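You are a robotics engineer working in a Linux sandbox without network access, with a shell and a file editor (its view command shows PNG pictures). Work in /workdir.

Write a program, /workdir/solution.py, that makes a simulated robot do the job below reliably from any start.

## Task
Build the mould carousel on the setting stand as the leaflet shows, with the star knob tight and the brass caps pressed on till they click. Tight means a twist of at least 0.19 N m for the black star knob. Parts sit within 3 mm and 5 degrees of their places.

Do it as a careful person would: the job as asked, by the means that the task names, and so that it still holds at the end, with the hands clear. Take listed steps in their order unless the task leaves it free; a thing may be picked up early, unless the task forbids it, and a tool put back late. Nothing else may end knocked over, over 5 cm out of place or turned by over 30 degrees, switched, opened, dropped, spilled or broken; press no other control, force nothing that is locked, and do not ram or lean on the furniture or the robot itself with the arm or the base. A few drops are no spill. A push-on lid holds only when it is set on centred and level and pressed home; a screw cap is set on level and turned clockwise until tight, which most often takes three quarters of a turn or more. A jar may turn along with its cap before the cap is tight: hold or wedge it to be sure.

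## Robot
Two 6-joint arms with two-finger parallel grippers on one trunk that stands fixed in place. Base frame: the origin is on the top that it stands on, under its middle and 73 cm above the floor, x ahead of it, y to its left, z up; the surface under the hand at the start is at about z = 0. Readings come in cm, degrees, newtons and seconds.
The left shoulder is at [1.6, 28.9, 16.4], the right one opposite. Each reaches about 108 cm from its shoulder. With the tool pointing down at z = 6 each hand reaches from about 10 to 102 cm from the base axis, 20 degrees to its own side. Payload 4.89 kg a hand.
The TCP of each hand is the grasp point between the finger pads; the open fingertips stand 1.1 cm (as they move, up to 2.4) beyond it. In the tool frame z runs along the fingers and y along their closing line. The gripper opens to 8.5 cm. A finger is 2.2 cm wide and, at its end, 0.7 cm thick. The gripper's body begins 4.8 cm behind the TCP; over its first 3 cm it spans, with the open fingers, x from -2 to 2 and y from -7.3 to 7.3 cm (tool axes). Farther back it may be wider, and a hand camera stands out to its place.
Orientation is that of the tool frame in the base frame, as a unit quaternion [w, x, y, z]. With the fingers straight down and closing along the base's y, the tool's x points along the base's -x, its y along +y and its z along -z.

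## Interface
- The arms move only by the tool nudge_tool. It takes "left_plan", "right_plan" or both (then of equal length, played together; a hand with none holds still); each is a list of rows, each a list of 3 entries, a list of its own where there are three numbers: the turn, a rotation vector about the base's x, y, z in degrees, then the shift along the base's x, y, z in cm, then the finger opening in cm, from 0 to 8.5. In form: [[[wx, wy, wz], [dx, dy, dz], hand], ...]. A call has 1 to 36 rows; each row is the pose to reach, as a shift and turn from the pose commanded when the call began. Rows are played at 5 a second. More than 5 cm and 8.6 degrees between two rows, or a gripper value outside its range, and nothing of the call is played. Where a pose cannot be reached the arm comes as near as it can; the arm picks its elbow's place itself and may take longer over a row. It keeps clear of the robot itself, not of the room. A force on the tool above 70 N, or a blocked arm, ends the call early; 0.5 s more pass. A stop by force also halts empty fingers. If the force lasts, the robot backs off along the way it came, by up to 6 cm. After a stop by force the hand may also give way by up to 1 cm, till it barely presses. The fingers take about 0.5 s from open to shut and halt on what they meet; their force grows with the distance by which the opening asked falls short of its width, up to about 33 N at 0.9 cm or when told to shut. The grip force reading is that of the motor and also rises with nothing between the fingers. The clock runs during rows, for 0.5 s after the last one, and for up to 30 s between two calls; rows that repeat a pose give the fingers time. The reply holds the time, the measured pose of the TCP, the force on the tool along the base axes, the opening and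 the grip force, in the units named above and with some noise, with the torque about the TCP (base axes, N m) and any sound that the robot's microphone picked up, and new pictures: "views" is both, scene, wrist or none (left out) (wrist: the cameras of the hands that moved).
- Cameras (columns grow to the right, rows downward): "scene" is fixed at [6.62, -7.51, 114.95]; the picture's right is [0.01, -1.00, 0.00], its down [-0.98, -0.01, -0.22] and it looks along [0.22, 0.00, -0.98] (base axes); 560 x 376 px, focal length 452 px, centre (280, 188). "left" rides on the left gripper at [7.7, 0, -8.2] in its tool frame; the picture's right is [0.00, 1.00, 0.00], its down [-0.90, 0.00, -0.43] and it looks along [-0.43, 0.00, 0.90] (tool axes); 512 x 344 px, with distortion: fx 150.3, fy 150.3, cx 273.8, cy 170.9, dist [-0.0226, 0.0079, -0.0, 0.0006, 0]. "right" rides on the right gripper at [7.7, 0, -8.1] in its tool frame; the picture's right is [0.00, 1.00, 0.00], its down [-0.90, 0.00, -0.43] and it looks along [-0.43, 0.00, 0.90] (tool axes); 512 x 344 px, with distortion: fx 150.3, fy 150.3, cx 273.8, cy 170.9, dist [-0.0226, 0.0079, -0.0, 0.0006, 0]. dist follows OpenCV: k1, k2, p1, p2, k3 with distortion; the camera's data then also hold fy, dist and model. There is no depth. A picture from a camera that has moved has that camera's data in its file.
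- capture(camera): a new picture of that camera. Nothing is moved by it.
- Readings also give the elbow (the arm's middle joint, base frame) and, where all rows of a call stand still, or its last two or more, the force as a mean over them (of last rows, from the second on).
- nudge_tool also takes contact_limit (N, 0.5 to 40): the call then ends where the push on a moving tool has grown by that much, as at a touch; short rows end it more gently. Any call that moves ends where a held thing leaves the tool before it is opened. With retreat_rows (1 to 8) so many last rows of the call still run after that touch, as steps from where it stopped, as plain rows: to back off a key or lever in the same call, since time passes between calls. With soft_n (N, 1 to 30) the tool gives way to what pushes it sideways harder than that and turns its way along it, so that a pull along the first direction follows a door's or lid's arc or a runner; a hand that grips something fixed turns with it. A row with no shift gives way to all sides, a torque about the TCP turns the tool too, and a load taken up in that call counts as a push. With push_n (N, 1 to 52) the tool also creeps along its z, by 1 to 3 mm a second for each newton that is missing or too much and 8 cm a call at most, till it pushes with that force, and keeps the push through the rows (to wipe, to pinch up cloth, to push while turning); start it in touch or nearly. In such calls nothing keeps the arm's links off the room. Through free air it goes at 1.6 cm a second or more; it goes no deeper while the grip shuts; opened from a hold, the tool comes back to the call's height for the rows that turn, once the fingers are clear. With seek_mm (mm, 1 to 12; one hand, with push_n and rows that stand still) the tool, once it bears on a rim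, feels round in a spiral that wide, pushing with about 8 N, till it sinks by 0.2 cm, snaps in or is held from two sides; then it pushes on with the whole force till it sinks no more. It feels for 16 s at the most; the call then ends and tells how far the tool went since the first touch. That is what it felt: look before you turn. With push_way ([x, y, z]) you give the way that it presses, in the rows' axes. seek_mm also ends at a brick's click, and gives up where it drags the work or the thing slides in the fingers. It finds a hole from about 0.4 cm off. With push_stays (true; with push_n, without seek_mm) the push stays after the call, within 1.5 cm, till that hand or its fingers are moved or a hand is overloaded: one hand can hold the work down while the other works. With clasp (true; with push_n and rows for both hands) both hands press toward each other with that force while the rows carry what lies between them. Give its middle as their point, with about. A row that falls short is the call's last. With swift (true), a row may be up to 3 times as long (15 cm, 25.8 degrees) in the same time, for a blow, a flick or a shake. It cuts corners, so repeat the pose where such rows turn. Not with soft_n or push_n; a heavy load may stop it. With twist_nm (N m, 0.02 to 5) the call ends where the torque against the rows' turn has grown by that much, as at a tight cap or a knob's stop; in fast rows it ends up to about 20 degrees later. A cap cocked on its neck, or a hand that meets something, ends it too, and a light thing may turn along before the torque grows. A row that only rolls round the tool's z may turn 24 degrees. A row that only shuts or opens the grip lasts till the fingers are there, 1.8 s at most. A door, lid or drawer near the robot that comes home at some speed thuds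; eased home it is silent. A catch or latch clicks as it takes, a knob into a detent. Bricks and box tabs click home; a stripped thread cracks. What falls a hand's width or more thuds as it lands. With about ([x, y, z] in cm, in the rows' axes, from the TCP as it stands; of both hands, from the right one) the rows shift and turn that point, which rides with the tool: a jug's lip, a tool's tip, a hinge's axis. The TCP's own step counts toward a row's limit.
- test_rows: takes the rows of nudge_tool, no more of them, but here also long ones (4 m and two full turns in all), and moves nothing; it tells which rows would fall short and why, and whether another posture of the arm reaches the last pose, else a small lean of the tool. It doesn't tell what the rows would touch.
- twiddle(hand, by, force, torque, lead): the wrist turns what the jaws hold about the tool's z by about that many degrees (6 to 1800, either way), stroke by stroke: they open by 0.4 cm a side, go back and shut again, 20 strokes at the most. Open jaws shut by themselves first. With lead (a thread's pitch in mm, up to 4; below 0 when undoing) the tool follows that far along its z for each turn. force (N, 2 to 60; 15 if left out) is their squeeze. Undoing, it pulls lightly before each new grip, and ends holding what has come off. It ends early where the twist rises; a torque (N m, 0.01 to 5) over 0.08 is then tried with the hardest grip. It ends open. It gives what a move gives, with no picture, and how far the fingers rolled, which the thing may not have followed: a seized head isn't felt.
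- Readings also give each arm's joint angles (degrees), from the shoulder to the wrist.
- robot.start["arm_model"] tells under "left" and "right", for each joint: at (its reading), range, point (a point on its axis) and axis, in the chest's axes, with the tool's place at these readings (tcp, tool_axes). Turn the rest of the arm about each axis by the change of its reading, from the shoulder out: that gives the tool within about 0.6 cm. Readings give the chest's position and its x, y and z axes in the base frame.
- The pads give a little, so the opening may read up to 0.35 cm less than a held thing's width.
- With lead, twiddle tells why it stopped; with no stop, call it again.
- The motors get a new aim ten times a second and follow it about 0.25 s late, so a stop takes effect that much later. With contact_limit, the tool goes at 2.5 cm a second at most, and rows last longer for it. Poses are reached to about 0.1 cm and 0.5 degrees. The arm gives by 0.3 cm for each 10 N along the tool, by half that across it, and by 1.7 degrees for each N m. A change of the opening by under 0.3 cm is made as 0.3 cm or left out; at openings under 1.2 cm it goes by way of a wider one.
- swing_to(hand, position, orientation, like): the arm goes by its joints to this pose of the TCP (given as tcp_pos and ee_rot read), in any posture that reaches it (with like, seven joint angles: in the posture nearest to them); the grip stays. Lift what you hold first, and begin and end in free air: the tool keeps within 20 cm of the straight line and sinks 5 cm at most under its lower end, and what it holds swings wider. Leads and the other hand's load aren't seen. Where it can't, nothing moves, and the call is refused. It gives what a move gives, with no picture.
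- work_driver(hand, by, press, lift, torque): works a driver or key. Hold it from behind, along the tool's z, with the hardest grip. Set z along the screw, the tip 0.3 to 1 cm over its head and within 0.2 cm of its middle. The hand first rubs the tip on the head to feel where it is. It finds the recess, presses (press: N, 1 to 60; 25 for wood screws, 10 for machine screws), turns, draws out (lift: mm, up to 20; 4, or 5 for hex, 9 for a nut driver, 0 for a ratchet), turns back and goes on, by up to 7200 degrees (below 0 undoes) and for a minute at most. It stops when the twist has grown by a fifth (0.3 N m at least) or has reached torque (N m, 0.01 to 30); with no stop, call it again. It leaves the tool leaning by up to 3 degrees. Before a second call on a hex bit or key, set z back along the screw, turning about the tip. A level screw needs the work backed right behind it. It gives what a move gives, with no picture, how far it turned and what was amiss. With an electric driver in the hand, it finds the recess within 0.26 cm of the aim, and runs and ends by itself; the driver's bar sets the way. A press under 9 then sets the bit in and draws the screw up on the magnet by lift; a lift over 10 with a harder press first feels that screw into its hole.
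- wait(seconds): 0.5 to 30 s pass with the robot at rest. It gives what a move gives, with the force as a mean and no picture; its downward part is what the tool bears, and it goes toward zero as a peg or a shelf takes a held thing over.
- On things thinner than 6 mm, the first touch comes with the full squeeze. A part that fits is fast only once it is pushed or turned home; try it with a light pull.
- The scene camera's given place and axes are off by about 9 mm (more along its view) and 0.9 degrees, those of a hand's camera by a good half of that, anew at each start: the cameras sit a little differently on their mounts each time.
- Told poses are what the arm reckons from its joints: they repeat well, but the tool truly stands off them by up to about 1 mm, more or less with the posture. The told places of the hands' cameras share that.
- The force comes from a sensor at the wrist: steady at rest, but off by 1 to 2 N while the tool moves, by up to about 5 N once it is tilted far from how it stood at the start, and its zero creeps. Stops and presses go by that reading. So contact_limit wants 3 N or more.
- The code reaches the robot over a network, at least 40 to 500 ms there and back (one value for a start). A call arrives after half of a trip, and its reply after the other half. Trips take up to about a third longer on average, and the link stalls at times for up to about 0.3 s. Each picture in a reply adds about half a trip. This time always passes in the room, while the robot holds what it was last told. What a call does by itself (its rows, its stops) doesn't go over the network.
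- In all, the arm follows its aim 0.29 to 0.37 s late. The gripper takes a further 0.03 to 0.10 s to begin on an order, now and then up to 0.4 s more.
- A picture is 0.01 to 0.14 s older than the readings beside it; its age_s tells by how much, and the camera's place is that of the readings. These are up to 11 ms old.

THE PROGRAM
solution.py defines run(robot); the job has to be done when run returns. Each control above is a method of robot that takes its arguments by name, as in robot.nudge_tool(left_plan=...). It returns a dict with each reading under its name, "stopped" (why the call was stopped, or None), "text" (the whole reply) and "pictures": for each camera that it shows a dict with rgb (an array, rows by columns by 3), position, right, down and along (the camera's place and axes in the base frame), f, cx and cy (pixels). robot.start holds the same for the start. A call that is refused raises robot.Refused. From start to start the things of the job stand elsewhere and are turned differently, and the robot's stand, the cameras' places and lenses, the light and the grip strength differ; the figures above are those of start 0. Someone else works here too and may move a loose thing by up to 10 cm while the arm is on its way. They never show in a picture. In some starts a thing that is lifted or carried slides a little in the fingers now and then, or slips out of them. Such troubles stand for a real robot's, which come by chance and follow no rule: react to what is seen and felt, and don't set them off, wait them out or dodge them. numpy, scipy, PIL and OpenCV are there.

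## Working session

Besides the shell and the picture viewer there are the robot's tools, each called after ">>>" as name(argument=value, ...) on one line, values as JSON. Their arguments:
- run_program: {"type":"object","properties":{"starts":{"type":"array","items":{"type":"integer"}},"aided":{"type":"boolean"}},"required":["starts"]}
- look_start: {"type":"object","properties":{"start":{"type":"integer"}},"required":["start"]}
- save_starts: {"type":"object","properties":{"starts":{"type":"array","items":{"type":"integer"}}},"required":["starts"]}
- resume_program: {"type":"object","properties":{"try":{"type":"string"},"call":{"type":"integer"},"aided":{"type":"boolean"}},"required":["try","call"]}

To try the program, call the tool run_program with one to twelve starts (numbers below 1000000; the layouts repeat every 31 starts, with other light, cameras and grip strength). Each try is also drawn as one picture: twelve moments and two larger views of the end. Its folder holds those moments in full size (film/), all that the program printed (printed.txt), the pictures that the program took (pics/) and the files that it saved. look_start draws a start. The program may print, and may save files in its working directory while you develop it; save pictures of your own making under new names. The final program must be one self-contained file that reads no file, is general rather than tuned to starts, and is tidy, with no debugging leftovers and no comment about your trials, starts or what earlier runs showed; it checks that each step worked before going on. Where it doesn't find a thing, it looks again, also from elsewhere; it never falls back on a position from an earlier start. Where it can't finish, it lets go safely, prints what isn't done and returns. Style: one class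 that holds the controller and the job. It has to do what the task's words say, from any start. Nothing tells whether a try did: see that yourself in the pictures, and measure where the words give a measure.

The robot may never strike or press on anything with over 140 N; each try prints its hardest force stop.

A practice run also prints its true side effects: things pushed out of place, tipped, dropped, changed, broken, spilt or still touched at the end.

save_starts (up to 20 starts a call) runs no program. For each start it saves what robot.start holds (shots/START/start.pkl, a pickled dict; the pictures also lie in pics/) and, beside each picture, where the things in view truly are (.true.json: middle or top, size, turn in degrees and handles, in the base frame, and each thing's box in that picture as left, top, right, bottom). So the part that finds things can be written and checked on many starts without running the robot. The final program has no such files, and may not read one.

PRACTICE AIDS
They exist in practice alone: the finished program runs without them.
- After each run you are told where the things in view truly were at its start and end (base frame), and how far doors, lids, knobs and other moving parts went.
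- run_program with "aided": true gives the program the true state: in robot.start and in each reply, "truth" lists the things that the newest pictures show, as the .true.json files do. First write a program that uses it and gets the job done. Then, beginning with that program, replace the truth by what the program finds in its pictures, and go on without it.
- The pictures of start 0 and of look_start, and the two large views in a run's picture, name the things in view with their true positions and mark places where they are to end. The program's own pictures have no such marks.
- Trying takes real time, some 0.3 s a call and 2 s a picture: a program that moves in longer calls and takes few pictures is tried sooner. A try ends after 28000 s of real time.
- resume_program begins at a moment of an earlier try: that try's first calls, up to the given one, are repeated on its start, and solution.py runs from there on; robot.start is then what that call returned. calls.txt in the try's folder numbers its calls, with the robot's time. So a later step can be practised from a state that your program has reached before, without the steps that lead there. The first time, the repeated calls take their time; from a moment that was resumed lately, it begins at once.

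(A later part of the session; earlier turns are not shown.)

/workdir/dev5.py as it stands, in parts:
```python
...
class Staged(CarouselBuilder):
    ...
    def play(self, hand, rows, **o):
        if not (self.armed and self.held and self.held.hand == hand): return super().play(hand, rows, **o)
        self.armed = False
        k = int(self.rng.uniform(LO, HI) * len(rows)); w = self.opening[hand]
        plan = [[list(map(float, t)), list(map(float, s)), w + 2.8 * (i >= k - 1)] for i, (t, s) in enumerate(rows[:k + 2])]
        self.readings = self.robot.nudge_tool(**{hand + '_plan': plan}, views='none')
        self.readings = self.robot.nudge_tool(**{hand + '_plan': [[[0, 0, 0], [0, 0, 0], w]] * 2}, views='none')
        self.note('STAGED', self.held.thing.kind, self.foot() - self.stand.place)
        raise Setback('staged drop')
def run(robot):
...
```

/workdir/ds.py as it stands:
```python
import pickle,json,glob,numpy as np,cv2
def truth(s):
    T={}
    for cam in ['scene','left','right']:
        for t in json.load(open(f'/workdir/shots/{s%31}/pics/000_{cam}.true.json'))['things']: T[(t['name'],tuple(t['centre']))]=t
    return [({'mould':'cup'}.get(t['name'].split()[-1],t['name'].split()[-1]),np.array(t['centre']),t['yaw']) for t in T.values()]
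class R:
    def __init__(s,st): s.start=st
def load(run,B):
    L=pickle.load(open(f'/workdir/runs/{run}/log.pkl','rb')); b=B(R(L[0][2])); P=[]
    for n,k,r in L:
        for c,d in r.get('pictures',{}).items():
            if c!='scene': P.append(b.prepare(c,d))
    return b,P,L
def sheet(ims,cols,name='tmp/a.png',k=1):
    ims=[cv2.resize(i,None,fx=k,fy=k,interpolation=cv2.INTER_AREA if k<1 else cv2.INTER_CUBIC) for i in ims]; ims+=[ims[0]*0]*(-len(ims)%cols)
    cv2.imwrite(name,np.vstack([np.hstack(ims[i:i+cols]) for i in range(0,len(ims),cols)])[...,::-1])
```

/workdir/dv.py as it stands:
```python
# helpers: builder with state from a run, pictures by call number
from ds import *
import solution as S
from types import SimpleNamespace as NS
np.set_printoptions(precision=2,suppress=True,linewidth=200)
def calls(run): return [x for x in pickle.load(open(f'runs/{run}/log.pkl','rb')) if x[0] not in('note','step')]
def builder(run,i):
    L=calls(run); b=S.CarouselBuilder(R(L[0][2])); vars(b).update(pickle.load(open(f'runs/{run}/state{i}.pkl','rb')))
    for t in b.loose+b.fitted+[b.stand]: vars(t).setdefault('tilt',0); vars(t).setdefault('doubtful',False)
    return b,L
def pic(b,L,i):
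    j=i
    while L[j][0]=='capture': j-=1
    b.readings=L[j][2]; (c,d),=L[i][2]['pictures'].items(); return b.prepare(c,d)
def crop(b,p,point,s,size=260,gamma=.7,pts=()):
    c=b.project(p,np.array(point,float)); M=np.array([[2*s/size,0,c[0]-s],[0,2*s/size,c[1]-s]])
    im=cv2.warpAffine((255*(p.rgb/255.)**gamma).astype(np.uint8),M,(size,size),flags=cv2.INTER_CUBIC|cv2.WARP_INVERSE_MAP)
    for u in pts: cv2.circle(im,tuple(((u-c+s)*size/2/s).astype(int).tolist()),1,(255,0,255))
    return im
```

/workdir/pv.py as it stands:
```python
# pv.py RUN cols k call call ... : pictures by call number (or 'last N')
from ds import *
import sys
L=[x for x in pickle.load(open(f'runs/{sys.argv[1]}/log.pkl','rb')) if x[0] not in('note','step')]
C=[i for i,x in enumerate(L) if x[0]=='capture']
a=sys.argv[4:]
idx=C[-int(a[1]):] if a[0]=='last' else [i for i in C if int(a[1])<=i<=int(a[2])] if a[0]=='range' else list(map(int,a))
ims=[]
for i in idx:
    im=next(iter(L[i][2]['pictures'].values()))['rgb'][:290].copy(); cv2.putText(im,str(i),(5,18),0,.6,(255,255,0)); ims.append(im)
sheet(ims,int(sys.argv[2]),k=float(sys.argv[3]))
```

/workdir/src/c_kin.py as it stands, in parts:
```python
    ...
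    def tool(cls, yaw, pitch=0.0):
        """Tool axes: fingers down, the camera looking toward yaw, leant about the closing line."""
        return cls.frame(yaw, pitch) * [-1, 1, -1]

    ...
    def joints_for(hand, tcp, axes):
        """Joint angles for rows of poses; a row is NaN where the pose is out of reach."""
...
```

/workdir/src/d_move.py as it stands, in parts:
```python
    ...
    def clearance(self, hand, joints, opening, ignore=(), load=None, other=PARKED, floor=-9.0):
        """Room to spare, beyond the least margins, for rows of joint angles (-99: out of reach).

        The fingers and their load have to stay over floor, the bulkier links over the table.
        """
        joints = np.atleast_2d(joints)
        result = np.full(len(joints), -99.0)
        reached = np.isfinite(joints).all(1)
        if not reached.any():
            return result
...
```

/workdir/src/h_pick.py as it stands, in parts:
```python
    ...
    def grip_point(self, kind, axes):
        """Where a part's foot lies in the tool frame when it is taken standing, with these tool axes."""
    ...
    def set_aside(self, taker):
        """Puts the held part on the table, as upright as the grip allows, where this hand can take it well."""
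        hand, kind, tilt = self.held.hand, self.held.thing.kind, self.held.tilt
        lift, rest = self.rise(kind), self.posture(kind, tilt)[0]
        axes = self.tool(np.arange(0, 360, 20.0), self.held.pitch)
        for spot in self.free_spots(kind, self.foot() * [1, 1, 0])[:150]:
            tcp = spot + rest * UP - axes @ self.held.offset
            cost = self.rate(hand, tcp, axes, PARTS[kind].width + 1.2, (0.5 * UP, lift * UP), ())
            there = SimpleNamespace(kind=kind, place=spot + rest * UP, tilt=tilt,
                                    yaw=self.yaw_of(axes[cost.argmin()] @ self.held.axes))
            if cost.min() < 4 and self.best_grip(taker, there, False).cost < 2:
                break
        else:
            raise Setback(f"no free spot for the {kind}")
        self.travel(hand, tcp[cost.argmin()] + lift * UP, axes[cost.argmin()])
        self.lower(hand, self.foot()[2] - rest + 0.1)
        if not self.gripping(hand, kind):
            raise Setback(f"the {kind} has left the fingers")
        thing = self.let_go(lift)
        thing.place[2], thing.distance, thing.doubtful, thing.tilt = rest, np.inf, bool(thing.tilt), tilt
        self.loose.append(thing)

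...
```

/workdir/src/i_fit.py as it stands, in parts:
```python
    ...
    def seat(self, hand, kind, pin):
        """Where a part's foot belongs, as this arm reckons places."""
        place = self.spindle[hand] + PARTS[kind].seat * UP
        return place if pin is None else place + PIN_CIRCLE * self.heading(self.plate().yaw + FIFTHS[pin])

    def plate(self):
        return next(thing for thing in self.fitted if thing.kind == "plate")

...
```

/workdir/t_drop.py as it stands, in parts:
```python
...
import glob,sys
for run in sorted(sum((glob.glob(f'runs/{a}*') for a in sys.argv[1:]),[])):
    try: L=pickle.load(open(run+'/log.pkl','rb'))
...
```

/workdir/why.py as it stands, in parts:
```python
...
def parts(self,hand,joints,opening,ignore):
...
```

>>> run_program(starts=[14,15,16,18,19,21,22,23])

```text
start 14: the program ran to its end; ended at 2265 s after 902 calls; force stops 0; side effects: none; picture: runs/021_start14/film.png
truly, at the start (base frame, cm): bronze thrust collar middle [35.5, 22.8, 0.5], turned -27.0 degrees; carousel plate middle [18.4, 16.9, 3.5], turned -156.0 degrees; red spacer sleeve middle [44.3, -6.6, 1.5], turned -120.0 degrees; clamp washer middle [59.9, 27.8, 0.4], turned 138.0 degrees; blue seat ring middle [50.1, -25.0, 0.5], turned 179.0 degrees; nylon cup mould middle [33.2, -34.8, 2.3], turned -157.0 degrees; blue seat ring middle [15.3, -18.4, 0.5], turned 52.0 degrees; nylon cup mould middle [38.3, -46.6, 2.3], turned 42.0 degrees; blue seat ring middle [24.6, -30.5, 0.5], turned -142.0 degrees; nylon cup mould middle [41.6, -30.0, 2.3], turned -108.0 degrees; blue seat ring middle [21.4, -43.7, 0.5], turned -110.0 degrees; nylon cup mould middle [49.8, -34.1, 2.3], turned -104.0 degrees; blue seat ring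 middle [29.5, -21.0, 0.5], turned 13.0 degrees; nylon cup mould middle [49.8, -43.6, 2.3], turned -37.0 degrees; brass mould cap middle [39.6, -37.9, 0.7], turned 63.0 degrees; brass mould cap middle [61.4, -26.8, 0.7], turned 123.0 degrees
truly, at the end (base frame, cm): carousel plate middle [35.7, -1.0, 8.5], turned 126.0 degrees; red spacer sleeve middle [35.7, -1.0, 10.1], turned -34.0 degrees; clamp washer middle [35.7, -1.0, 12.0], turned -139.0 degrees; blue seat ring middle [42.3, -0.9, 6.1], turned -128.0 degrees; nylon cup mould middle [37.8, -7.3, 8.8], turned -143.0 degrees; blue seat ring middle [30.4, 2.8, 6.1], turned 168.0 degrees; nylon cup mould middle [30.4, -4.9, 8.8], turned 82.0 degrees; blue seat ring middle [37.7, 5.3, 6.1], turned -150.0 degrees; nylon cup mould middle [42.3, -0.9, 8.8], turned -58.0 degrees; blue seat ring middle [30.4, -4.9, 6.1], turned -124.0 degrees; nylon cup mould middle [37.7, 5.3, 8.8], turned -135.0 degrees; blue seat ring middle [37.8, -7.3, 6.1], turned 66.0 degrees; nylon cup mould middle [30.4, 2.8, 8.8], turned -30.0 degrees; brass mould cap middle [42.3, -1.0, 11.8], turned 86.0 degrees; brass mould cap middle [30.4, -4.9, 11.8], turned 114.0 degrees; brass mould cap middle [37.7, 5.3, 11.8], turned -23.0 degrees

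start 15: the program ran to its end; ended at 1276 s after 384 calls; force stops 0; side effects: none; picture: runs/021_start15/film.png
truly, at the start (base frame, cm): bronze thrust collar middle [48.1, 4.2, 0.5], turned -66.0 degrees; carousel plate middle [28.6, -4.6, 3.5], turned 137.0 degrees; red spacer sleeve middle [50.0, 11.2, 1.5], turned 31.0 degrees; clamp washer middle [33.4, 14.6, 0.4], turned 87.0 degrees; blue seat ring middle [47.7, -45.6, 0.5], turned -4.0 degrees; nylon cup mould middle [39.0, -58.6, 2.3], turned 68.0 degrees; blue seat ring middle [34.4, -68.5, 0.5], turned -92.0 degrees; nylon cup mould middle [12.1, -58.8, 2.3], turned 66.0 degrees; blue seat ring middle [38.1, -36.6, 0.5], turned 171.0 degrees; nylon cup mould middle [31.3, -59.6, 2.3], turned 100.0 degrees; blue seat ring middle [19.2, -67.3, 0.5], turned 138.0 degrees; nylon cup mould middle [23.1, -50.2, 2.3], turned 175.0 degrees; blue seat ring middle [12.4, -26.3, 0.5], turned 102.0 degrees; nylon cup mould middle [55.7, -63.3, 2.3], turned 149.0 degrees; brass mould cap middle [26.1, -24.8, 0.7], turned 65.0 degrees; brass mould cap middle [37.1, -44.3, 0.7], turned 54.0 degrees
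truly, at the end (base frame, cm): bronze thrust collar middle [38.1, -18.7, 4.5], turned -85.0 degrees; carousel plate middle [28.6, -4.6, 3.5], turned 137.0 degrees; red spacer sleeve middle [50.0, 11.2, 1.5], turned 31.0 degrees; clamp washer middle [33.4, 14.6, 0.4], turned 87.0 degrees; blue seat ring middle [47.7, -45.6, 0.5], turned -4.0 degrees; nylon cup mould middle [39.0, -58.6, 2.3], turned 68.0 degrees; blue seat ring middle [34.4, -68.5, 0.5], turned -92.0 degrees; nylon cup mould middle [12.1, -58.8, 2.3], turned 66.0 degrees; blue seat ring middle [38.1, -36.6, 0.5], turned 171.0 degrees; nylon cup mould middle [31.3, -59.6, 2.3], turned 100.0 degrees; blue seat ring middle [19.2, -67.3, 0.5], turned 138.0 degrees; nylon cup mould middle [23.1, -50.2, 2.3], turned 175.0 degrees; blue seat ring middle [12.4, -26.3, 0.5], turned 102.0 degrees; nylon cup mould middle [55.7, -63.3, 2.3], turned 149.0 degrees; brass mould cap middle [26.1, -24.8, 0.7], turned 65.0 degrees; brass mould cap middle [47.1, -55.5, 0.7], turned -1.0 degrees
Traceback (most recent call last):
  File "solution.py", line 1699, in run
    keep(i); b.due = i != 1 and b.rng.uniform() < RATE; b.step(*STEPS[i])
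                                                        ~~~~~~^^^^^^^^^^^
  File "solution.py", line 1667, in step
    raise setback
  File "solution.py", line 1659, in step
    self.fetch(kind, pin)
    ~~~~~~~~~~^^^^^^^^^^^
  File "solution.py", line 1423, in fetch
    raise Setback(f"no loose {kind} is to be seen")
<run_path>.Setback: no loose collar is to be seen

start 16: the program ran to its end; ended at 1545 s after 678 calls; force stops 0; side effects: none; picture: runs/021_start16/film.png
truly, at the start (base frame, cm): bronze thrust collar middle [42.6, -8.3, 0.5], turned -8.0 degrees; carousel plate middle [34.2, 16.6, 3.5], turned 160.0 degrees; red spacer sleeve middle [49.1, 34.3, 1.5], turned -40.0 degrees; clamp washer middle [39.0, 34.0, 0.4], turned 73.0 degrees; blue seat ring middle [23.2, -34.7, 0.5], turned 60.0 degrees; nylon cup mould middle [30.7, -14.5, 2.3], turned -90.0 degrees; blue seat ring middle [16.2, -16.3, 0.5], turned -170.0 degrees; nylon cup mould middle [19.6, -44.1, 2.3], turned 175.0 degrees; blue seat ring middle [25.0, -22.8, 0.5], turned 65.0 degrees; nylon cup mould middle [32.9, -36.3, 2.3], turned 92.0 degrees; blue seat ring middle [49.1, -30.4, 0.5], turned -130.0 degrees; nylon cup mould middle [37.4, -28.8, 2.3], turned -36.0 degrees; blue seat ring middle [48.2, -39.9, 0.5], turned 91.0 degrees; nylon cup mould middle [40.8, -36.7, 2.3], turned -94.0 degrees; brass mould cap middle [32.4, -21.6, 0.7], turned 49.0 degrees; brass mould cap middle [59.5, -34.8, 0.7], turned -145.0 degrees
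truly, at the end (base frame, cm): carousel plate middle [30.7, -1.0, 8.5], turned 126.0 degrees; red spacer sleeve middle [30.7, -1.0, 10.1], turned -48.0 degrees; clamp washer middle [30.7, -1.0, 12.0], turned 53.0 degrees; blue seat ring middle [32.8, 5.3, 6.1], turned 90.0 degrees; nylon cup mould middle [25.4, -4.9, 8.8], turned -104.0 degrees; blue seat ring middle [25.4, -4.8, 6.1], turned -101.0 degrees; nylon cup mould middle [32.7, -7.3, 8.8], turned -83.0 degrees; blue seat ring middle [25.4, 2.9, 6.1], turned 138.0 degrees; nylon cup mould middle [37.3, -1.0, 8.8], turned 116.0 degrees; blue seat ring middle [37.4, -1.0, 6.1], turned -71.0 degrees; nylon cup mould middle [25.4, 2.9, 8.8], turned -20.0 degrees; blue seat ring middle [32.8, -7.3, 6.1], turned 141.0 degrees; nylon cup mould middle [32.8, 5.3, 8.8], turned -108.0 degrees; brass mould cap middle [32.8, 5.3, 11.8], turned 33.0 degrees; brass mould cap middle [25.4, -4.8, 11.8], turned -95.0 degrees; brass mould cap middle [25.4, 2.9, 11.8], turned -88.0 degrees
 1 and b.rng.uniform() < RATE; b.step(*STEPS[i])
                                                        ~~~~~~^^^^^^^^^^^
  File "solution.py", line 1667, in step
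    raise setback
  File "solution.py", line 1659, in step
    self.fetch(kind, pin)
    ~~~~~~~~~~^^^^^^^^^^^
  File "solution.py", line 1426, in fetch
    self.make_room(thing)
    ~~~~~~~~~~~~~~^^^^^^^
  File "solution.py", line 1441, in make_room
    self.shove(thing)
    ~~~~~~~~~~^^^^^^^
  File "solution.py", line 1366, in shove
    raise Setback(f"no room to take the {thing.kind}")
<run_path>.Setback: no room to take the cap

start 18: the program ran to its end; ended at 2223 s after 836 calls; force stops 0; side effects: none; picture: runs/021_start18/film.png
truly, at the start (base frame, cm): bronze thrust collar middle [47.6, -2.4, 0.5], turned -116.0 degrees; carousel plate middle [32.5, 4.1, 3.5], turned -92.0 degrees; red spacer sleeve middle [47.2, -9.5, 1.5], turned 25.0 degrees; clamp washer middle [45.8, 16.0, 0.4], turned -93.0 degrees; blue seat ring middle [24.1, -26.7, 0.5], turned -74.0 degrees; nylon cup mould middle [39.5, -10.8, 2.3], turned -112.0 degrees; blue seat ring middle [27.8, -66.7, 0.5], turned 127.0 degrees; nylon cup mould middle [29.3, -46.8, 2.3], turned -51.0 degrees; blue seat ring middle [48.6, -30.0, 0.5], turned -8.0 degrees; nylon cup mould middle [11.3, -54.1, 2.3], turned -51.0 degrees; blue seat ring middle [20.2, -48.7, 0.5], turned -160.0 degrees; nylon cup mould middle [46.8, -53.9, 2.3], turned -130.0 degrees; blue seat ring middle [65.0, -58.5, 0.5], turned 173.0 degrees; nylon cup mould middle [41.2, -65.0, 2.3], turned -6.0 degrees; brass mould cap middle [20.1, -16.5, 0.7], turned -12.0 degrees; brass mould cap middle [47.4, -45.5, 0.7], turned 51.0 degrees
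truly, at the end (base frame, cm): carousel plate middle [35.7, -21.0, 8.5], turned -89.0 degrees; red spacer sleeve middle [35.7, -20.9, 10.1], turned 2.0 degrees; clamp washer middle [35.7, -20.9, 12.0], turned -126.0 degrees; nylon cup mould middle [37.6, -14.7, 8.8], turned -109.0 degrees; blue seat ring middle [30.4, -24.9, 6.1], turned -158.0 degrees; nylon cup mould middle [30.4, -24.9, 8.8], turned 2.0 degrees; blue seat ring middle [30.3, -17.1, 6.1], turned 42.0 degrees; nylon cup mould middle [37.8, -27.2, 8.8], turned 19.0 degrees; blue seat ring middle [37.8, -27.2, 6.1], turned -37.0 degrees; nylon cup mould middle [42.3, -20.9, 8.8], turned -78.0 degrees; blue seat ring middle [37.7, -14.6, 6.1], turned -128.0 degrees; nylon cup mould middle [30.3, -17.1, 8.8], turned 41.0 degrees; brass mould cap middle [37.8, -27.2, 11.8], turned 110.0 degrees; brass mould cap middle [30.3, -17.1, 11.8], turned 65.0 degrees; brass mould cap middle [30.4, -24.9, 11.8], turned -119.0 degrees; brass mould cap middle [37.7, -14.7, 11.8], turned -142.0 degrees

start 19: the program ran to its end; ended at 2050 s after 882 calls; force stops 0; side effects: none; picture: runs/021_start19/film.png
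truly, at the start (base frame, cm): bronze thrust collar middle [36.6, 2.3, 0.5], turned 5.0 degrees; carousel plate middle [19.1, 10.4, 3.5], turned 7.0 degrees; red spacer sleeve middle [43.3, -2.4, 1.5], turned -171.0 degrees; clamp washer middle [50.7, 21.2, 0.4], turned -65.0 degrees; blue seat ring middle [22.1, -8.1, 0.5], turned -36.0 degrees; nylon cup mould middle [20.8, -41.1, 2.3], turned -97.0 degrees; blue seat ring middle [22.0, -19.7, 0.5], turned 92.0 degrees; nylon cup mould middle [28.9, -34.8, 2.3], turned 138.0 degrees; blue seat ring middle [38.6, -45.7, 0.5], turned -60.0 degrees; nylon cup mould middle [13.4, -25.4, 2.3], turned -158.0 degrees; blue seat ring middle [53.1, -57.9, 0.5], turned -153.0 degrees; nylon cup mould middle [44.9, -20.1, 2.3], turned -68.0 degrees; blue seat ring middle [26.8, -58.7, 0.5], turned 117.0 degrees; nylon cup mould middle [36.4, -22.7, 2.3], turned -104.0 degrees; brass mould cap middle [46.5, -40.2, 0.7], turned 25.0 degrees; brass mould cap middle [44.0, -29.1, 0.7], turned -18.0 degrees
truly, at the end (base frame, cm): carousel plate middle [35.7, -11.0, 8.5], turned -15.0 degrees; blue seat ring middle [30.2, -7.4, 6.1], turned -84.0 degrees; nylon cup mould middle [30.6, -15.1, 8.8], turned 58.0 degrees; blue seat ring middle [37.5, -4.6, 6.1], turned 95.0 degrees; nylon cup mould middle [30.2, -7.3, 8.8], turned 147.0 degrees; blue seat ring middle [42.3, -10.7, 6.1], turned 17.0 degrees; nylon cup mould middle [38.0, -17.1, 8.8], turned 49.0 degrees; blue seat ring middle [30.5, -15.1, 6.1], turned -42.0 degrees; nylon cup mould middle [42.3, -10.7, 8.8], turned -28.0 degrees; blue seat ring middle [38.0, -17.2, 6.1], turned -153.0 degrees; nylon cup mould middle [37.5, -4.6, 8.8], turned -67.0 degrees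; brass mould cap middle [30.2, -7.3, 11.8], turned 44.0 degrees; brass mould cap middle [38.0, -17.1, 11.8], turned 140.0 degrees; brass mould cap middle [37.5, -4.6, 11.8], turned 98.0 degrees; brass mould cap middle [30.5, -15.1, 11.8], turned -110.0 degrees; brass mould cap middle [42.3, -10.7, 11.8], turned 147.0 degrees

start 21: the program ran to its end; ended at 948 s after 309 calls; force stops 0; side effects: none; picture: runs/021_start21/film.png
truly, at the start (base frame, cm): bronze thrust collar middle [51.0, 26.4, 0.5], turned 88.0 degrees; carousel plate middle [24.7, 14.7, 3.5], turned 178.0 degrees; red spacer sleeve middle [44.3, -13.4, 1.5], turned -61.0 degrees; clamp washer middle [55.3, 19.4, 0.4], turned -177.0 degrees; blue seat ring middle [36.5, -30.6, 0.5], turned 126.0 degrees; nylon cup mould middle [31.7, -43.2, 2.3], turned -91.0 degrees; blue seat ring middle [44.8, -22.6, 0.5], turned 98.0 degrees; nylon cup mould middle [15.6, -51.3, 2.3], turned 178.0 degrees; blue seat ring middle [48.1, -42.8, 0.5], turned 38.0 degrees; nylon cup mould middle [40.0, -40.3, 2.3], turned -74.0 degrees; blue seat ring middle [16.8, -23.3, 0.5], turned -168.0 degrees; nylon cup mould middle [24.7, -28.1, 2.3], turned -100.0 degrees; blue seat ring middle [19.0, -41.0, 0.5], turned -93.0 degrees; nylon cup mould middle [28.0, -35.7, 2.3], turned -65.0 degrees; brass mould cap middle [43.6, -5.4, 0.7], turned 59.0 degrees; brass mould cap middle [35.1, -3.2, 0.7], turned 28.0 degrees
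truly, at the end (base frame, cm): carousel plate middle [35.7, -11.0, 8.5], turned 126.0 degrees; red spacer sleeve middle [35.7, -11.0, 10.1], turned 142.0 degrees; clamp washer middle [35.7, -11.0, 12.0], turned 137.0 degrees; blue seat ring middle [36.5, -30.6, 0.5], turned 126.0 degrees; nylon cup mould middle [31.7, -43.2, 2.3], turned -91.0 degrees; blue seat ring middle [44.8, -22.6, 0.5], turned 98.0 degrees; nylon cup mould middle [15.6, -51.3, 2.3], turned 178.0 degrees; blue seat ring middle [48.1, -42.8, 0.5], turned 38.0 degrees; nylon cup mould middle [40.0, -40.3, 2.3], turned -74.0 degrees; blue seat ring middle [16.8, -23.3, 0.5], turned -168.0 degrees; nylon cup mould middle [24.7, -28.1, 2.3], turned -100.0 degrees; blue seat ring middle [19.0, -41.0, 0.5], turned -93.0 degrees; nylon cup mould middle [28.0, -35.7, 2.3], turned -65.0 degrees; brass mould cap middle [41.1, 14.3, 0.7], turned -96.0 degrees; brass mould cap middle [20.0, -3.8, 0.7], turned -16.0 degrees; brass mould cap middle [55.9, -33.6, 0.7], turned 119.0 degrees
"solution.py", line 1699, in run
    keep(i); b.due = i != 1 and b.rng.uniform() < RATE; b.step(*STEPS[i])
                                                        ~~~~~~^^^^^^^^^^^
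  File "solution.py", line 1667, in step
    raise setback
  File "solution.py", line 1659, in step
    self.fetch(kind, pin)
    ~~~~~~~~~~^^^^^^^^^^^
  File "solution.py", line 1428, in fetch
    self.take(hand, thing, leaning)
    ~~~~~~~~~^^^^^^^^^^^^^^^^^^^^^^
  File "solution.py", line 1250, in take
    raise Setback(f"the {kind} is not where it was seen")
<run_path>.Setback: the knob is not where it was seen

start 22: the program ran to its end; ended at 871 s after 316 calls; force stops 0; side effects: none; picture: runs/021_start22/film.png
truly, at the start (base frame, cm): bronze thrust collar middle [48.4, 6.8, 0.5], turned -12.0 degrees; carousel plate middle [38.8, 25.4, 3.5], turned -79.0 degrees; red spacer sleeve middle [57.8, 20.2, 1.5], turned -7.0 degrees; clamp washer middle [57.5, 39.4, 0.4], turned -88.0 degrees; blue seat ring middle [22.7, -8.1, 0.5], turned 106.0 degrees; nylon cup mould middle [41.3, 8.2, 2.3], turned 172.0 degrees; blue seat ring middle [59.8, -37.0, 0.5], turned -87.0 degrees; nylon cup mould middle [46.1, -4.3, 2.3], turned -49.0 degrees; blue seat ring middle [37.1, -18.1, 0.5], turned 98.0 degrees; nylon cup mould middle [35.5, -36.9, 2.3], turned -121.0 degrees; blue seat ring middle [45.1, -32.7, 0.5], turned 173.0 degrees; nylon cup mould middle [9.5, -26.2, 2.3], turned 76.0 degrees; blue seat ring middle [54.9, -47.1, 0.5], turned -32.0 degrees; nylon cup mould middle [36.2, -48.9, 2.3], turned -157.0 degrees; brass mould cap middle [42.8, -24.1, 0.7], turned -77.0 degrees; brass mould cap middle [23.7, -41.2, 0.7], turned 9.0 degrees
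truly, at the end (base frame, cm): carousel plate middle [35.7, -1.0, 8.5], turned -162.0 degrees; red spacer sleeve middle [15.6, 48.8, 1.6], turned -45.0 degrees; clamp washer middle [57.5, 39.4, 0.4], turned -88.0 degrees; blue seat ring middle [22.7, -8.1, 0.5], turned 106.0 degrees; nylon cup mould middle [23.0, 12.3, 2.3], turned 174.0 degrees; blue seat ring middle [59.8, -37.0, 0.5], turned -87.0 degrees; nylon cup mould middle [26.0, -17.7, 2.3], turned -69.0 degrees; blue seat ring middle [37.1, -18.1, 0.5], turned 98.0 degrees; nylon cup mould middle [35.5, -36.9, 2.3], turned -121.0 degrees; blue seat ring middle [45.1, -32.7, 0.5], turned 173.0 degrees; blue seat ring middle [54.9, -47.1, 0.5], turned -32.0 degrees; nylon cup mould middle [36.2, -48.9, 2.3], turned -157.0 degrees; brass mould cap middle [42.8, -24.1, 0.7], turned -77.0 degrees; brass mould cap middle [23.7, -41.2, 0.7], turned 9.0 degrees; brass mould cap middle [46.3, -15.1, 0.7], turned 11.0 degrees; brass mould cap middle [29.2, -28.6, 0.7], turned -147.0 degrees
and b.rng.uniform() < RATE; b.step(*STEPS[i])
                                                        ~~~~~~^^^^^^^^^^^
  File "solution.py", line 1667, in step
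    raise setback
  File "solution.py", line 1659, in step
    self.fetch(kind, pin)
    ~~~~~~~~~~^^^^^^^^^^^
  File "solution.py", line 1426, in fetch
    self.make_room(thing)
    ~~~~~~~~~~~~~~^^^^^^^
  File "solution.py", line 1441, in make_room
    self.shove(thing)
    ~~~~~~~~~~^^^^^^^
  File "solution.py", line 1366, in shove
    raise Setback(f"no room to take the {thing.kind}")
<run_path>.Setback: no room to take the sleeve

start 23: the program ran to its end; ended at 1005 s after 442 calls; force stops 0; side effects: none; picture: runs/021_start23/film.png
truly, at the start (base frame, cm): bronze thrust collar middle [44.3, -31.2, 0.5], turned -128.0 degrees; carousel plate middle [32.7, -13.3, 3.5], turned -83.0 degrees; red spacer sleeve middle [49.8, -8.7, 1.5], turned 149.0 degrees; clamp washer middle [57.6, -7.9, 0.4], turned 19.0 degrees; blue seat ring middle [25.8, -33.6, 0.5], turned -158.0 degrees; nylon cup mould middle [15.5, -70.8, 2.3], turned 11.0 degrees; blue seat ring middle [16.9, -58.0, 0.5], turned -123.0 degrees; nylon cup mould middle [45.3, -49.1, 2.3], turned 157.0 degrees; blue seat ring middle [49.0, -71.7, 0.5], turned 54.0 degrees; nylon cup mould middle [29.0, -51.9, 2.3], turned -178.0 degrees; blue seat ring middle [28.1, -76.2, 0.5], turned -63.0 degrees; nylon cup mould middle [17.7, -81.5, 2.3], turned -69.0 degrees; blue seat ring middle [57.6, -74.8, 0.5], turned -16.0 degrees; nylon cup mould middle [35.9, -79.8, 2.3], turned -74.0 degrees; brass mould cap middle [43.7, -81.5, 0.7], turned -118.0 degrees; brass mould cap middle [14.2, -51.0, 0.7], turned 54.0 degrees
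truly, at the end (base frame, cm): bronze thrust collar middle [35.7, -41.0, 4.5], turned -163.0 degrees; carousel plate middle [35.7, -41.0, 8.5], turned -162.0 degrees; red spacer sleeve middle [35.7, -41.0, 10.1], turned 30.0 degrees; clamp washer middle [35.7, -41.0, 12.0], turned -3.0 degrees; blue seat ring middle [30.3, -37.1, 6.1], turned 141.0 degrees; nylon cup mould middle [37.7, -34.7, 8.8], turned 153.0 degrees; blue seat ring middle [30.4, -44.9, 6.1], turned -75.0 degrees; nylon cup mould middle [42.4, -41.0, 8.8], turned 149.0 degrees; blue seat ring middle [37.7, -34.7, 6.1], turned 33.0 degrees; nylon cup mould middle [26.0, -57.8, 2.3], turned -178.0 degrees; blue seat ring middle [42.3, -41.0, 6.1], turned -31.0 degrees; nylon cup mould middle [37.8, -47.3, 8.8], turned -18.0 degrees; blue seat ring middle [37.8, -47.3, 6.1], turned 0.0 degrees; nylon cup mould middle [30.4, -37.2, 8.8], turned -22.0 degrees; brass mould cap middle [43.7, -81.5, 0.7], turned -118.0 degrees; brass mould cap middle [14.2, -51.0, 0.7], turned 54.0 degrees
Traceback (most recent call last):
  File "solution.py", line 1699, in run
    keep(i); b.due = i != 1 and b.rng.uniform() < RATE; b.step(*STEPS[i])
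                                                        ~~~~~~^^^^^^^^^^^
  File "solution.py", line 1667, in step
    raise setback
  File "solution.py", line 1659, in step
    self.fetch(kind, pin)
    ~~~~~~~~~~^^^^^^^^^^^
  File "solution.py", line 1411, in fetch
    raise Setback(f"neither hand has room to fit the {kind}")
<run_path>.Setback: neither hand has room to fit the cup
```

```bash
cd /workdir && cat > sm.py <<'E'
# compact summary of runs: sm.py RUN...
import pickle,sys,glob,numpy as np
for run in sorted(sum((glob.glob(f'runs/{a}*') for a in sys.argv[1:]),[])):
    try: L=pickle.load(open(run+'/log.pkl','rb'))
    except Exception as e: print(run,e); continue
    c=0; out=[]; last=None; seeks=0; slips=[]; prev=None; line=None
    def add(s):
        global prev,line
        key=s.split(' ',1)[1]
        if line!=(last and last[0]): out.append(f'\n  step{last and last[0]}:'); line=last and last[0]; prev=None
        out.append('*' if key==prev else ' '+s+';'); prev=key
    for n,k,r in L:
        if n=='step': last=k
        elif n=='note':
            if k[0]=='SETBACK' and k[1]!='staged drop': add(f'#{c} '+('DROP' if 'left the' in k[1] or 'come up' in k[1] else k[1][:70].replace('the ','').replace(' is not where it was seen',' moved').replace(' is to be seen','')))
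            if k[0]=='STAGED': add(f'#{c} STAGED {k[1]} r{np.hypot(*k[2][:2]):.0f} z{k[2][2]:.0f}')
            if k[0]=='shove': add(f'#{c} shove {k[2][0]:.0f},{k[2][1]:.0f},{k[2][2]:.0f}') if np.isfinite(k[3]) else 0
            if k[0]=='seek': seeks+=1
            if k[0]=='slip' and k[2]>.25: slips.append(f'{k[1]}#{c}:{k[2]:.1f}')
        elif n!='start':
            c+=1
            if 'leant' in r.get('text',''): add(f"#{c} LEANT")
            if 'out of reach' in r.get('text',''): add(f"#{c} SHORT")
    print(run[5:],'step',last and last[0],'calls',c,'seeks',seeks,'slips',*slips,''.join(out))
    p=open(run+'/printed.txt').read().strip()
    if p and 'Setback' not in p: print('   PRINT',p[-300:].replace('\n',' / '))
E
python3 sm.py 021
```

```text
021_start14 step 20 calls 902 seeks 2 slips 
  step0: #46 STAGED collar r2 z15;
  step6: #271 STAGED ring r19 z10;
  step11: #404 STAGED cup r22 z10;
  step13: #484 STAGED cup r17 z17;
  step14: #571 STAGED cup r11 z14; #580 shove 32,-12,0;
  step15: #660 STAGED cap r14 z13;
  step16: #697 STAGED cap r16 z13;
  step18: #764 cap moved;**
  step19: #873 fingers met something on way to cap;
021_start15 step 0 calls 384 seeks 0 slips 
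  step0: #62 STAGED collar r0 z16; #120 no loose collar;*****
021_start16 step 19 calls 678 seeks 2 slips 
  step3: #130 STAGED washer r13 z15;
  step5: #252 STAGED ring r19 z12;
  step6: #287 STAGED ring r12 z15;
  step8: #347 STAGED ring r13 z14;
  step17: #544 STAGED cap r13 z15;
  step19: #585 no room to take cap;******
021_start18 step 20 calls 836 seeks 7 slips knob#156:0.8 ring#349:0.3 
  step7: #260 STAGED ring r13 z15;
  step8: #298 STAGED ring r33 z7;
  step10: #364 STAGED cup r15 z14;
  step17: #551 STAGED cap r14 z14; #568 DROP;
  step18: #616 STAGED cap r16 z15; #681 cap moved;**
  step19: #782 shove 28,-12,0;
021_start19 step 20 calls 882 seeks 7 slips cup#614:0.3 
  step3: #165 STAGED washer r22 z11;
  step4: #213 STAGED knob r0 z16; #251 knob moved;**
  step7: #443 STAGED ring r13 z12;
  step9: #525 STAGED ring r12 z13;
  step15: #687 STAGED cap r13 z14;
  step16: #724 STAGED cap r7 z15;
  step19: #817 cap moved;
021_start21 step 4 calls 309 seeks 2 slips 
  step0: #48 collar moved;
  step4: #212 STAGED knob r2 z16; #232 knob moved;*****
021_start22 step 2 calls 316 seeks 2 slips plate#131:0.3 
  step1: #70 DROP; #109 knob moved;
  step2: #149 STAGED sleeve r5 z15; #201 no room to take sleeve;*** #277 no loose sleeve; #316 no room to take sleeve;
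021_start23 step 14 calls 442 seeks 3 slips 
  step2: #131 STAGED sleeve r9 z16;
  step14: #442 neither hand has room to fit cup;******
```

```bash
cd /workdir && cat > t_x.py <<'E'
from why import *
def last(L,i):
    while L[i][0]=='capture': i-=1
    return L[i][2]
b,L=builder('021_start16',19); b.readings=last(L,580); print('16',b.stand.place,b.side_wall,b.back_wall,b.leaflet,[(t.kind,t.place,t.votes) for t in b.loose])
t=b.loose[0]; D=b.clutter.data; D=D[np.hypot(*(D-t.place).T[:2])<12]; print(len(D))
for hand in S.HANDS:
  turns,pit=(v.ravel() for v in np.meshgrid(np.arange(0,360,5),np.arange(-45,71,5)))
  axes=b.tool(turns,pit); tcp=t.place-np.einsum('nij,nj->ni',axes,b.grip_point('cap',axes))
  J=b.joints_for(hand,tcp+.2*S.UP,axes); okk=np.isfinite(J).all(1)
  if not okk.any(): continue
  P=parts(b,hand,J[okk],2.6+1.6,[t]); m=np.min([P[:,0]-.9,P[:,2]-.15,P[:,4]-.15,P[:,6]-3,P[:,7]],0)
  for i in np.argsort(-m)[:4]: print(hand,turns[okk][i],pit[okk][i],P[i])
b,L=builder('021_start23',14); b.readings=last(L,440); print('23',b.stand.place,b.side_wall,b.plate().yaw,[(t.kind,t.place,t.votes) for t in b.loose])
for hand in S.HANDS:
  axes=b.tool(np.arange(0,360,7.5)); tcp=b.seat(hand,'cup',4)-np.einsum('nij,nj->ni',axes,b.grip_point('cup',axes))
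  J=b.joints_for(hand,tcp+.4*S.UP,axes); okk=np.isfinite(J).all(1); print(okk.sum(),tcp[0])
  if not okk.any(): continue
  P=parts(b,hand,J[okk],4.1+1.2,[]); m=np.min([P[:,0]-.9,P[:,2]-.15,P[:,4]-.15,P[:,6]-3,P[:,7]],0)
  for i in np.argsort(-m)[:5]: print(hand,np.arange(0,360,7.5)[okk][i],np.degrees(J[okk][i]).round(),P[i])
E
python3 t_x.py; python3 pv.py 021_start16 3 1.0 range 575 592
```

```text
16 [30.63 -1.02  0.  ] -53.75 69.5 namespace(place=array([48.92, -1.48,  0.  ]), yaw=np.float64(-0.9915984374999999)) [('cap', array([23.3, -6.4,  1.3]), 1)]
0
left 35 -35 [21.55 65.   -0.32 56.    4.16 59.    3.39 21.93  7.86]
left 215 35 [21.55 53.   -0.32 77.    5.28 47.    3.39 21.93  3.73]
left 220 35 [21.45 53.   -0.44 59.    5.28 47.    3.29 22.4   3.52]
left 40 -35 [21.45 65.   -0.44 74.    4.16 59.    3.29 22.4   8.01]
right 200 60 [ 8.05  4.    0.17 77.    0.55 32.    3.42  2.08  4.65]
right 205 55 [ 8.65  4.    0.15 77.    2.51 32.    4.22  0.55  6.87]
right 200 55 [ 8.3   4.   -0.07 77.    2.95 32.    3.39  2.99  5.84]
right 205 50 [ 8.88  4.   -0.08 77.    4.45 47.    4.32  1.74  7.74]
23 [ 35.66 -41.06   0.  ] -93.75 -71.65690335698802 [('cap', array([ 47.54, -61.39,   0.  ]), 23), ('cap', array([ 14.27, -50.97,   0.  ]), 15), ('cap', array([ 43.7 , -81.53,   0.  ]), 10), ('cap', array([ 61.5 , -65.18,   0.  ]), 9), ('cup', array([ 26.05, -57.82,   0.  ]), 19), ('cap', array([ 32.08, -66.8 ,   0.  ]), 35)]
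0 [ 30.28 -45.02  10.95]
46 [ 30.41 -44.93  10.95]
right 37.5 [-40. -37. 149. 112.  90. -77.] [21.74 65.    2.13 74.   13.3  47.    5.15  4.15 10.05]
right 217.5 [-40. -37. 149. 112.  90. 103.] [21.15 85.    1.95 85.   13.3  47.    5.15  4.15 13.08]
right 30.0 [-40. -37. 149. 112.  90. -70.] [21.97 65.    1.94 56.   13.3  47.    5.15  4.41  9.82]
right 210.0 [-40. -37. 149. 112.  90. 110.] [20.62 85.    1.94 77.   13.3  47.    5.15  4.41 13.08]
right 45.0 [-40. -37. 149. 112.  90. -85.] [21.54 65.    1.87 74.   13.3  47.    5.15  4.02 10.36]
```

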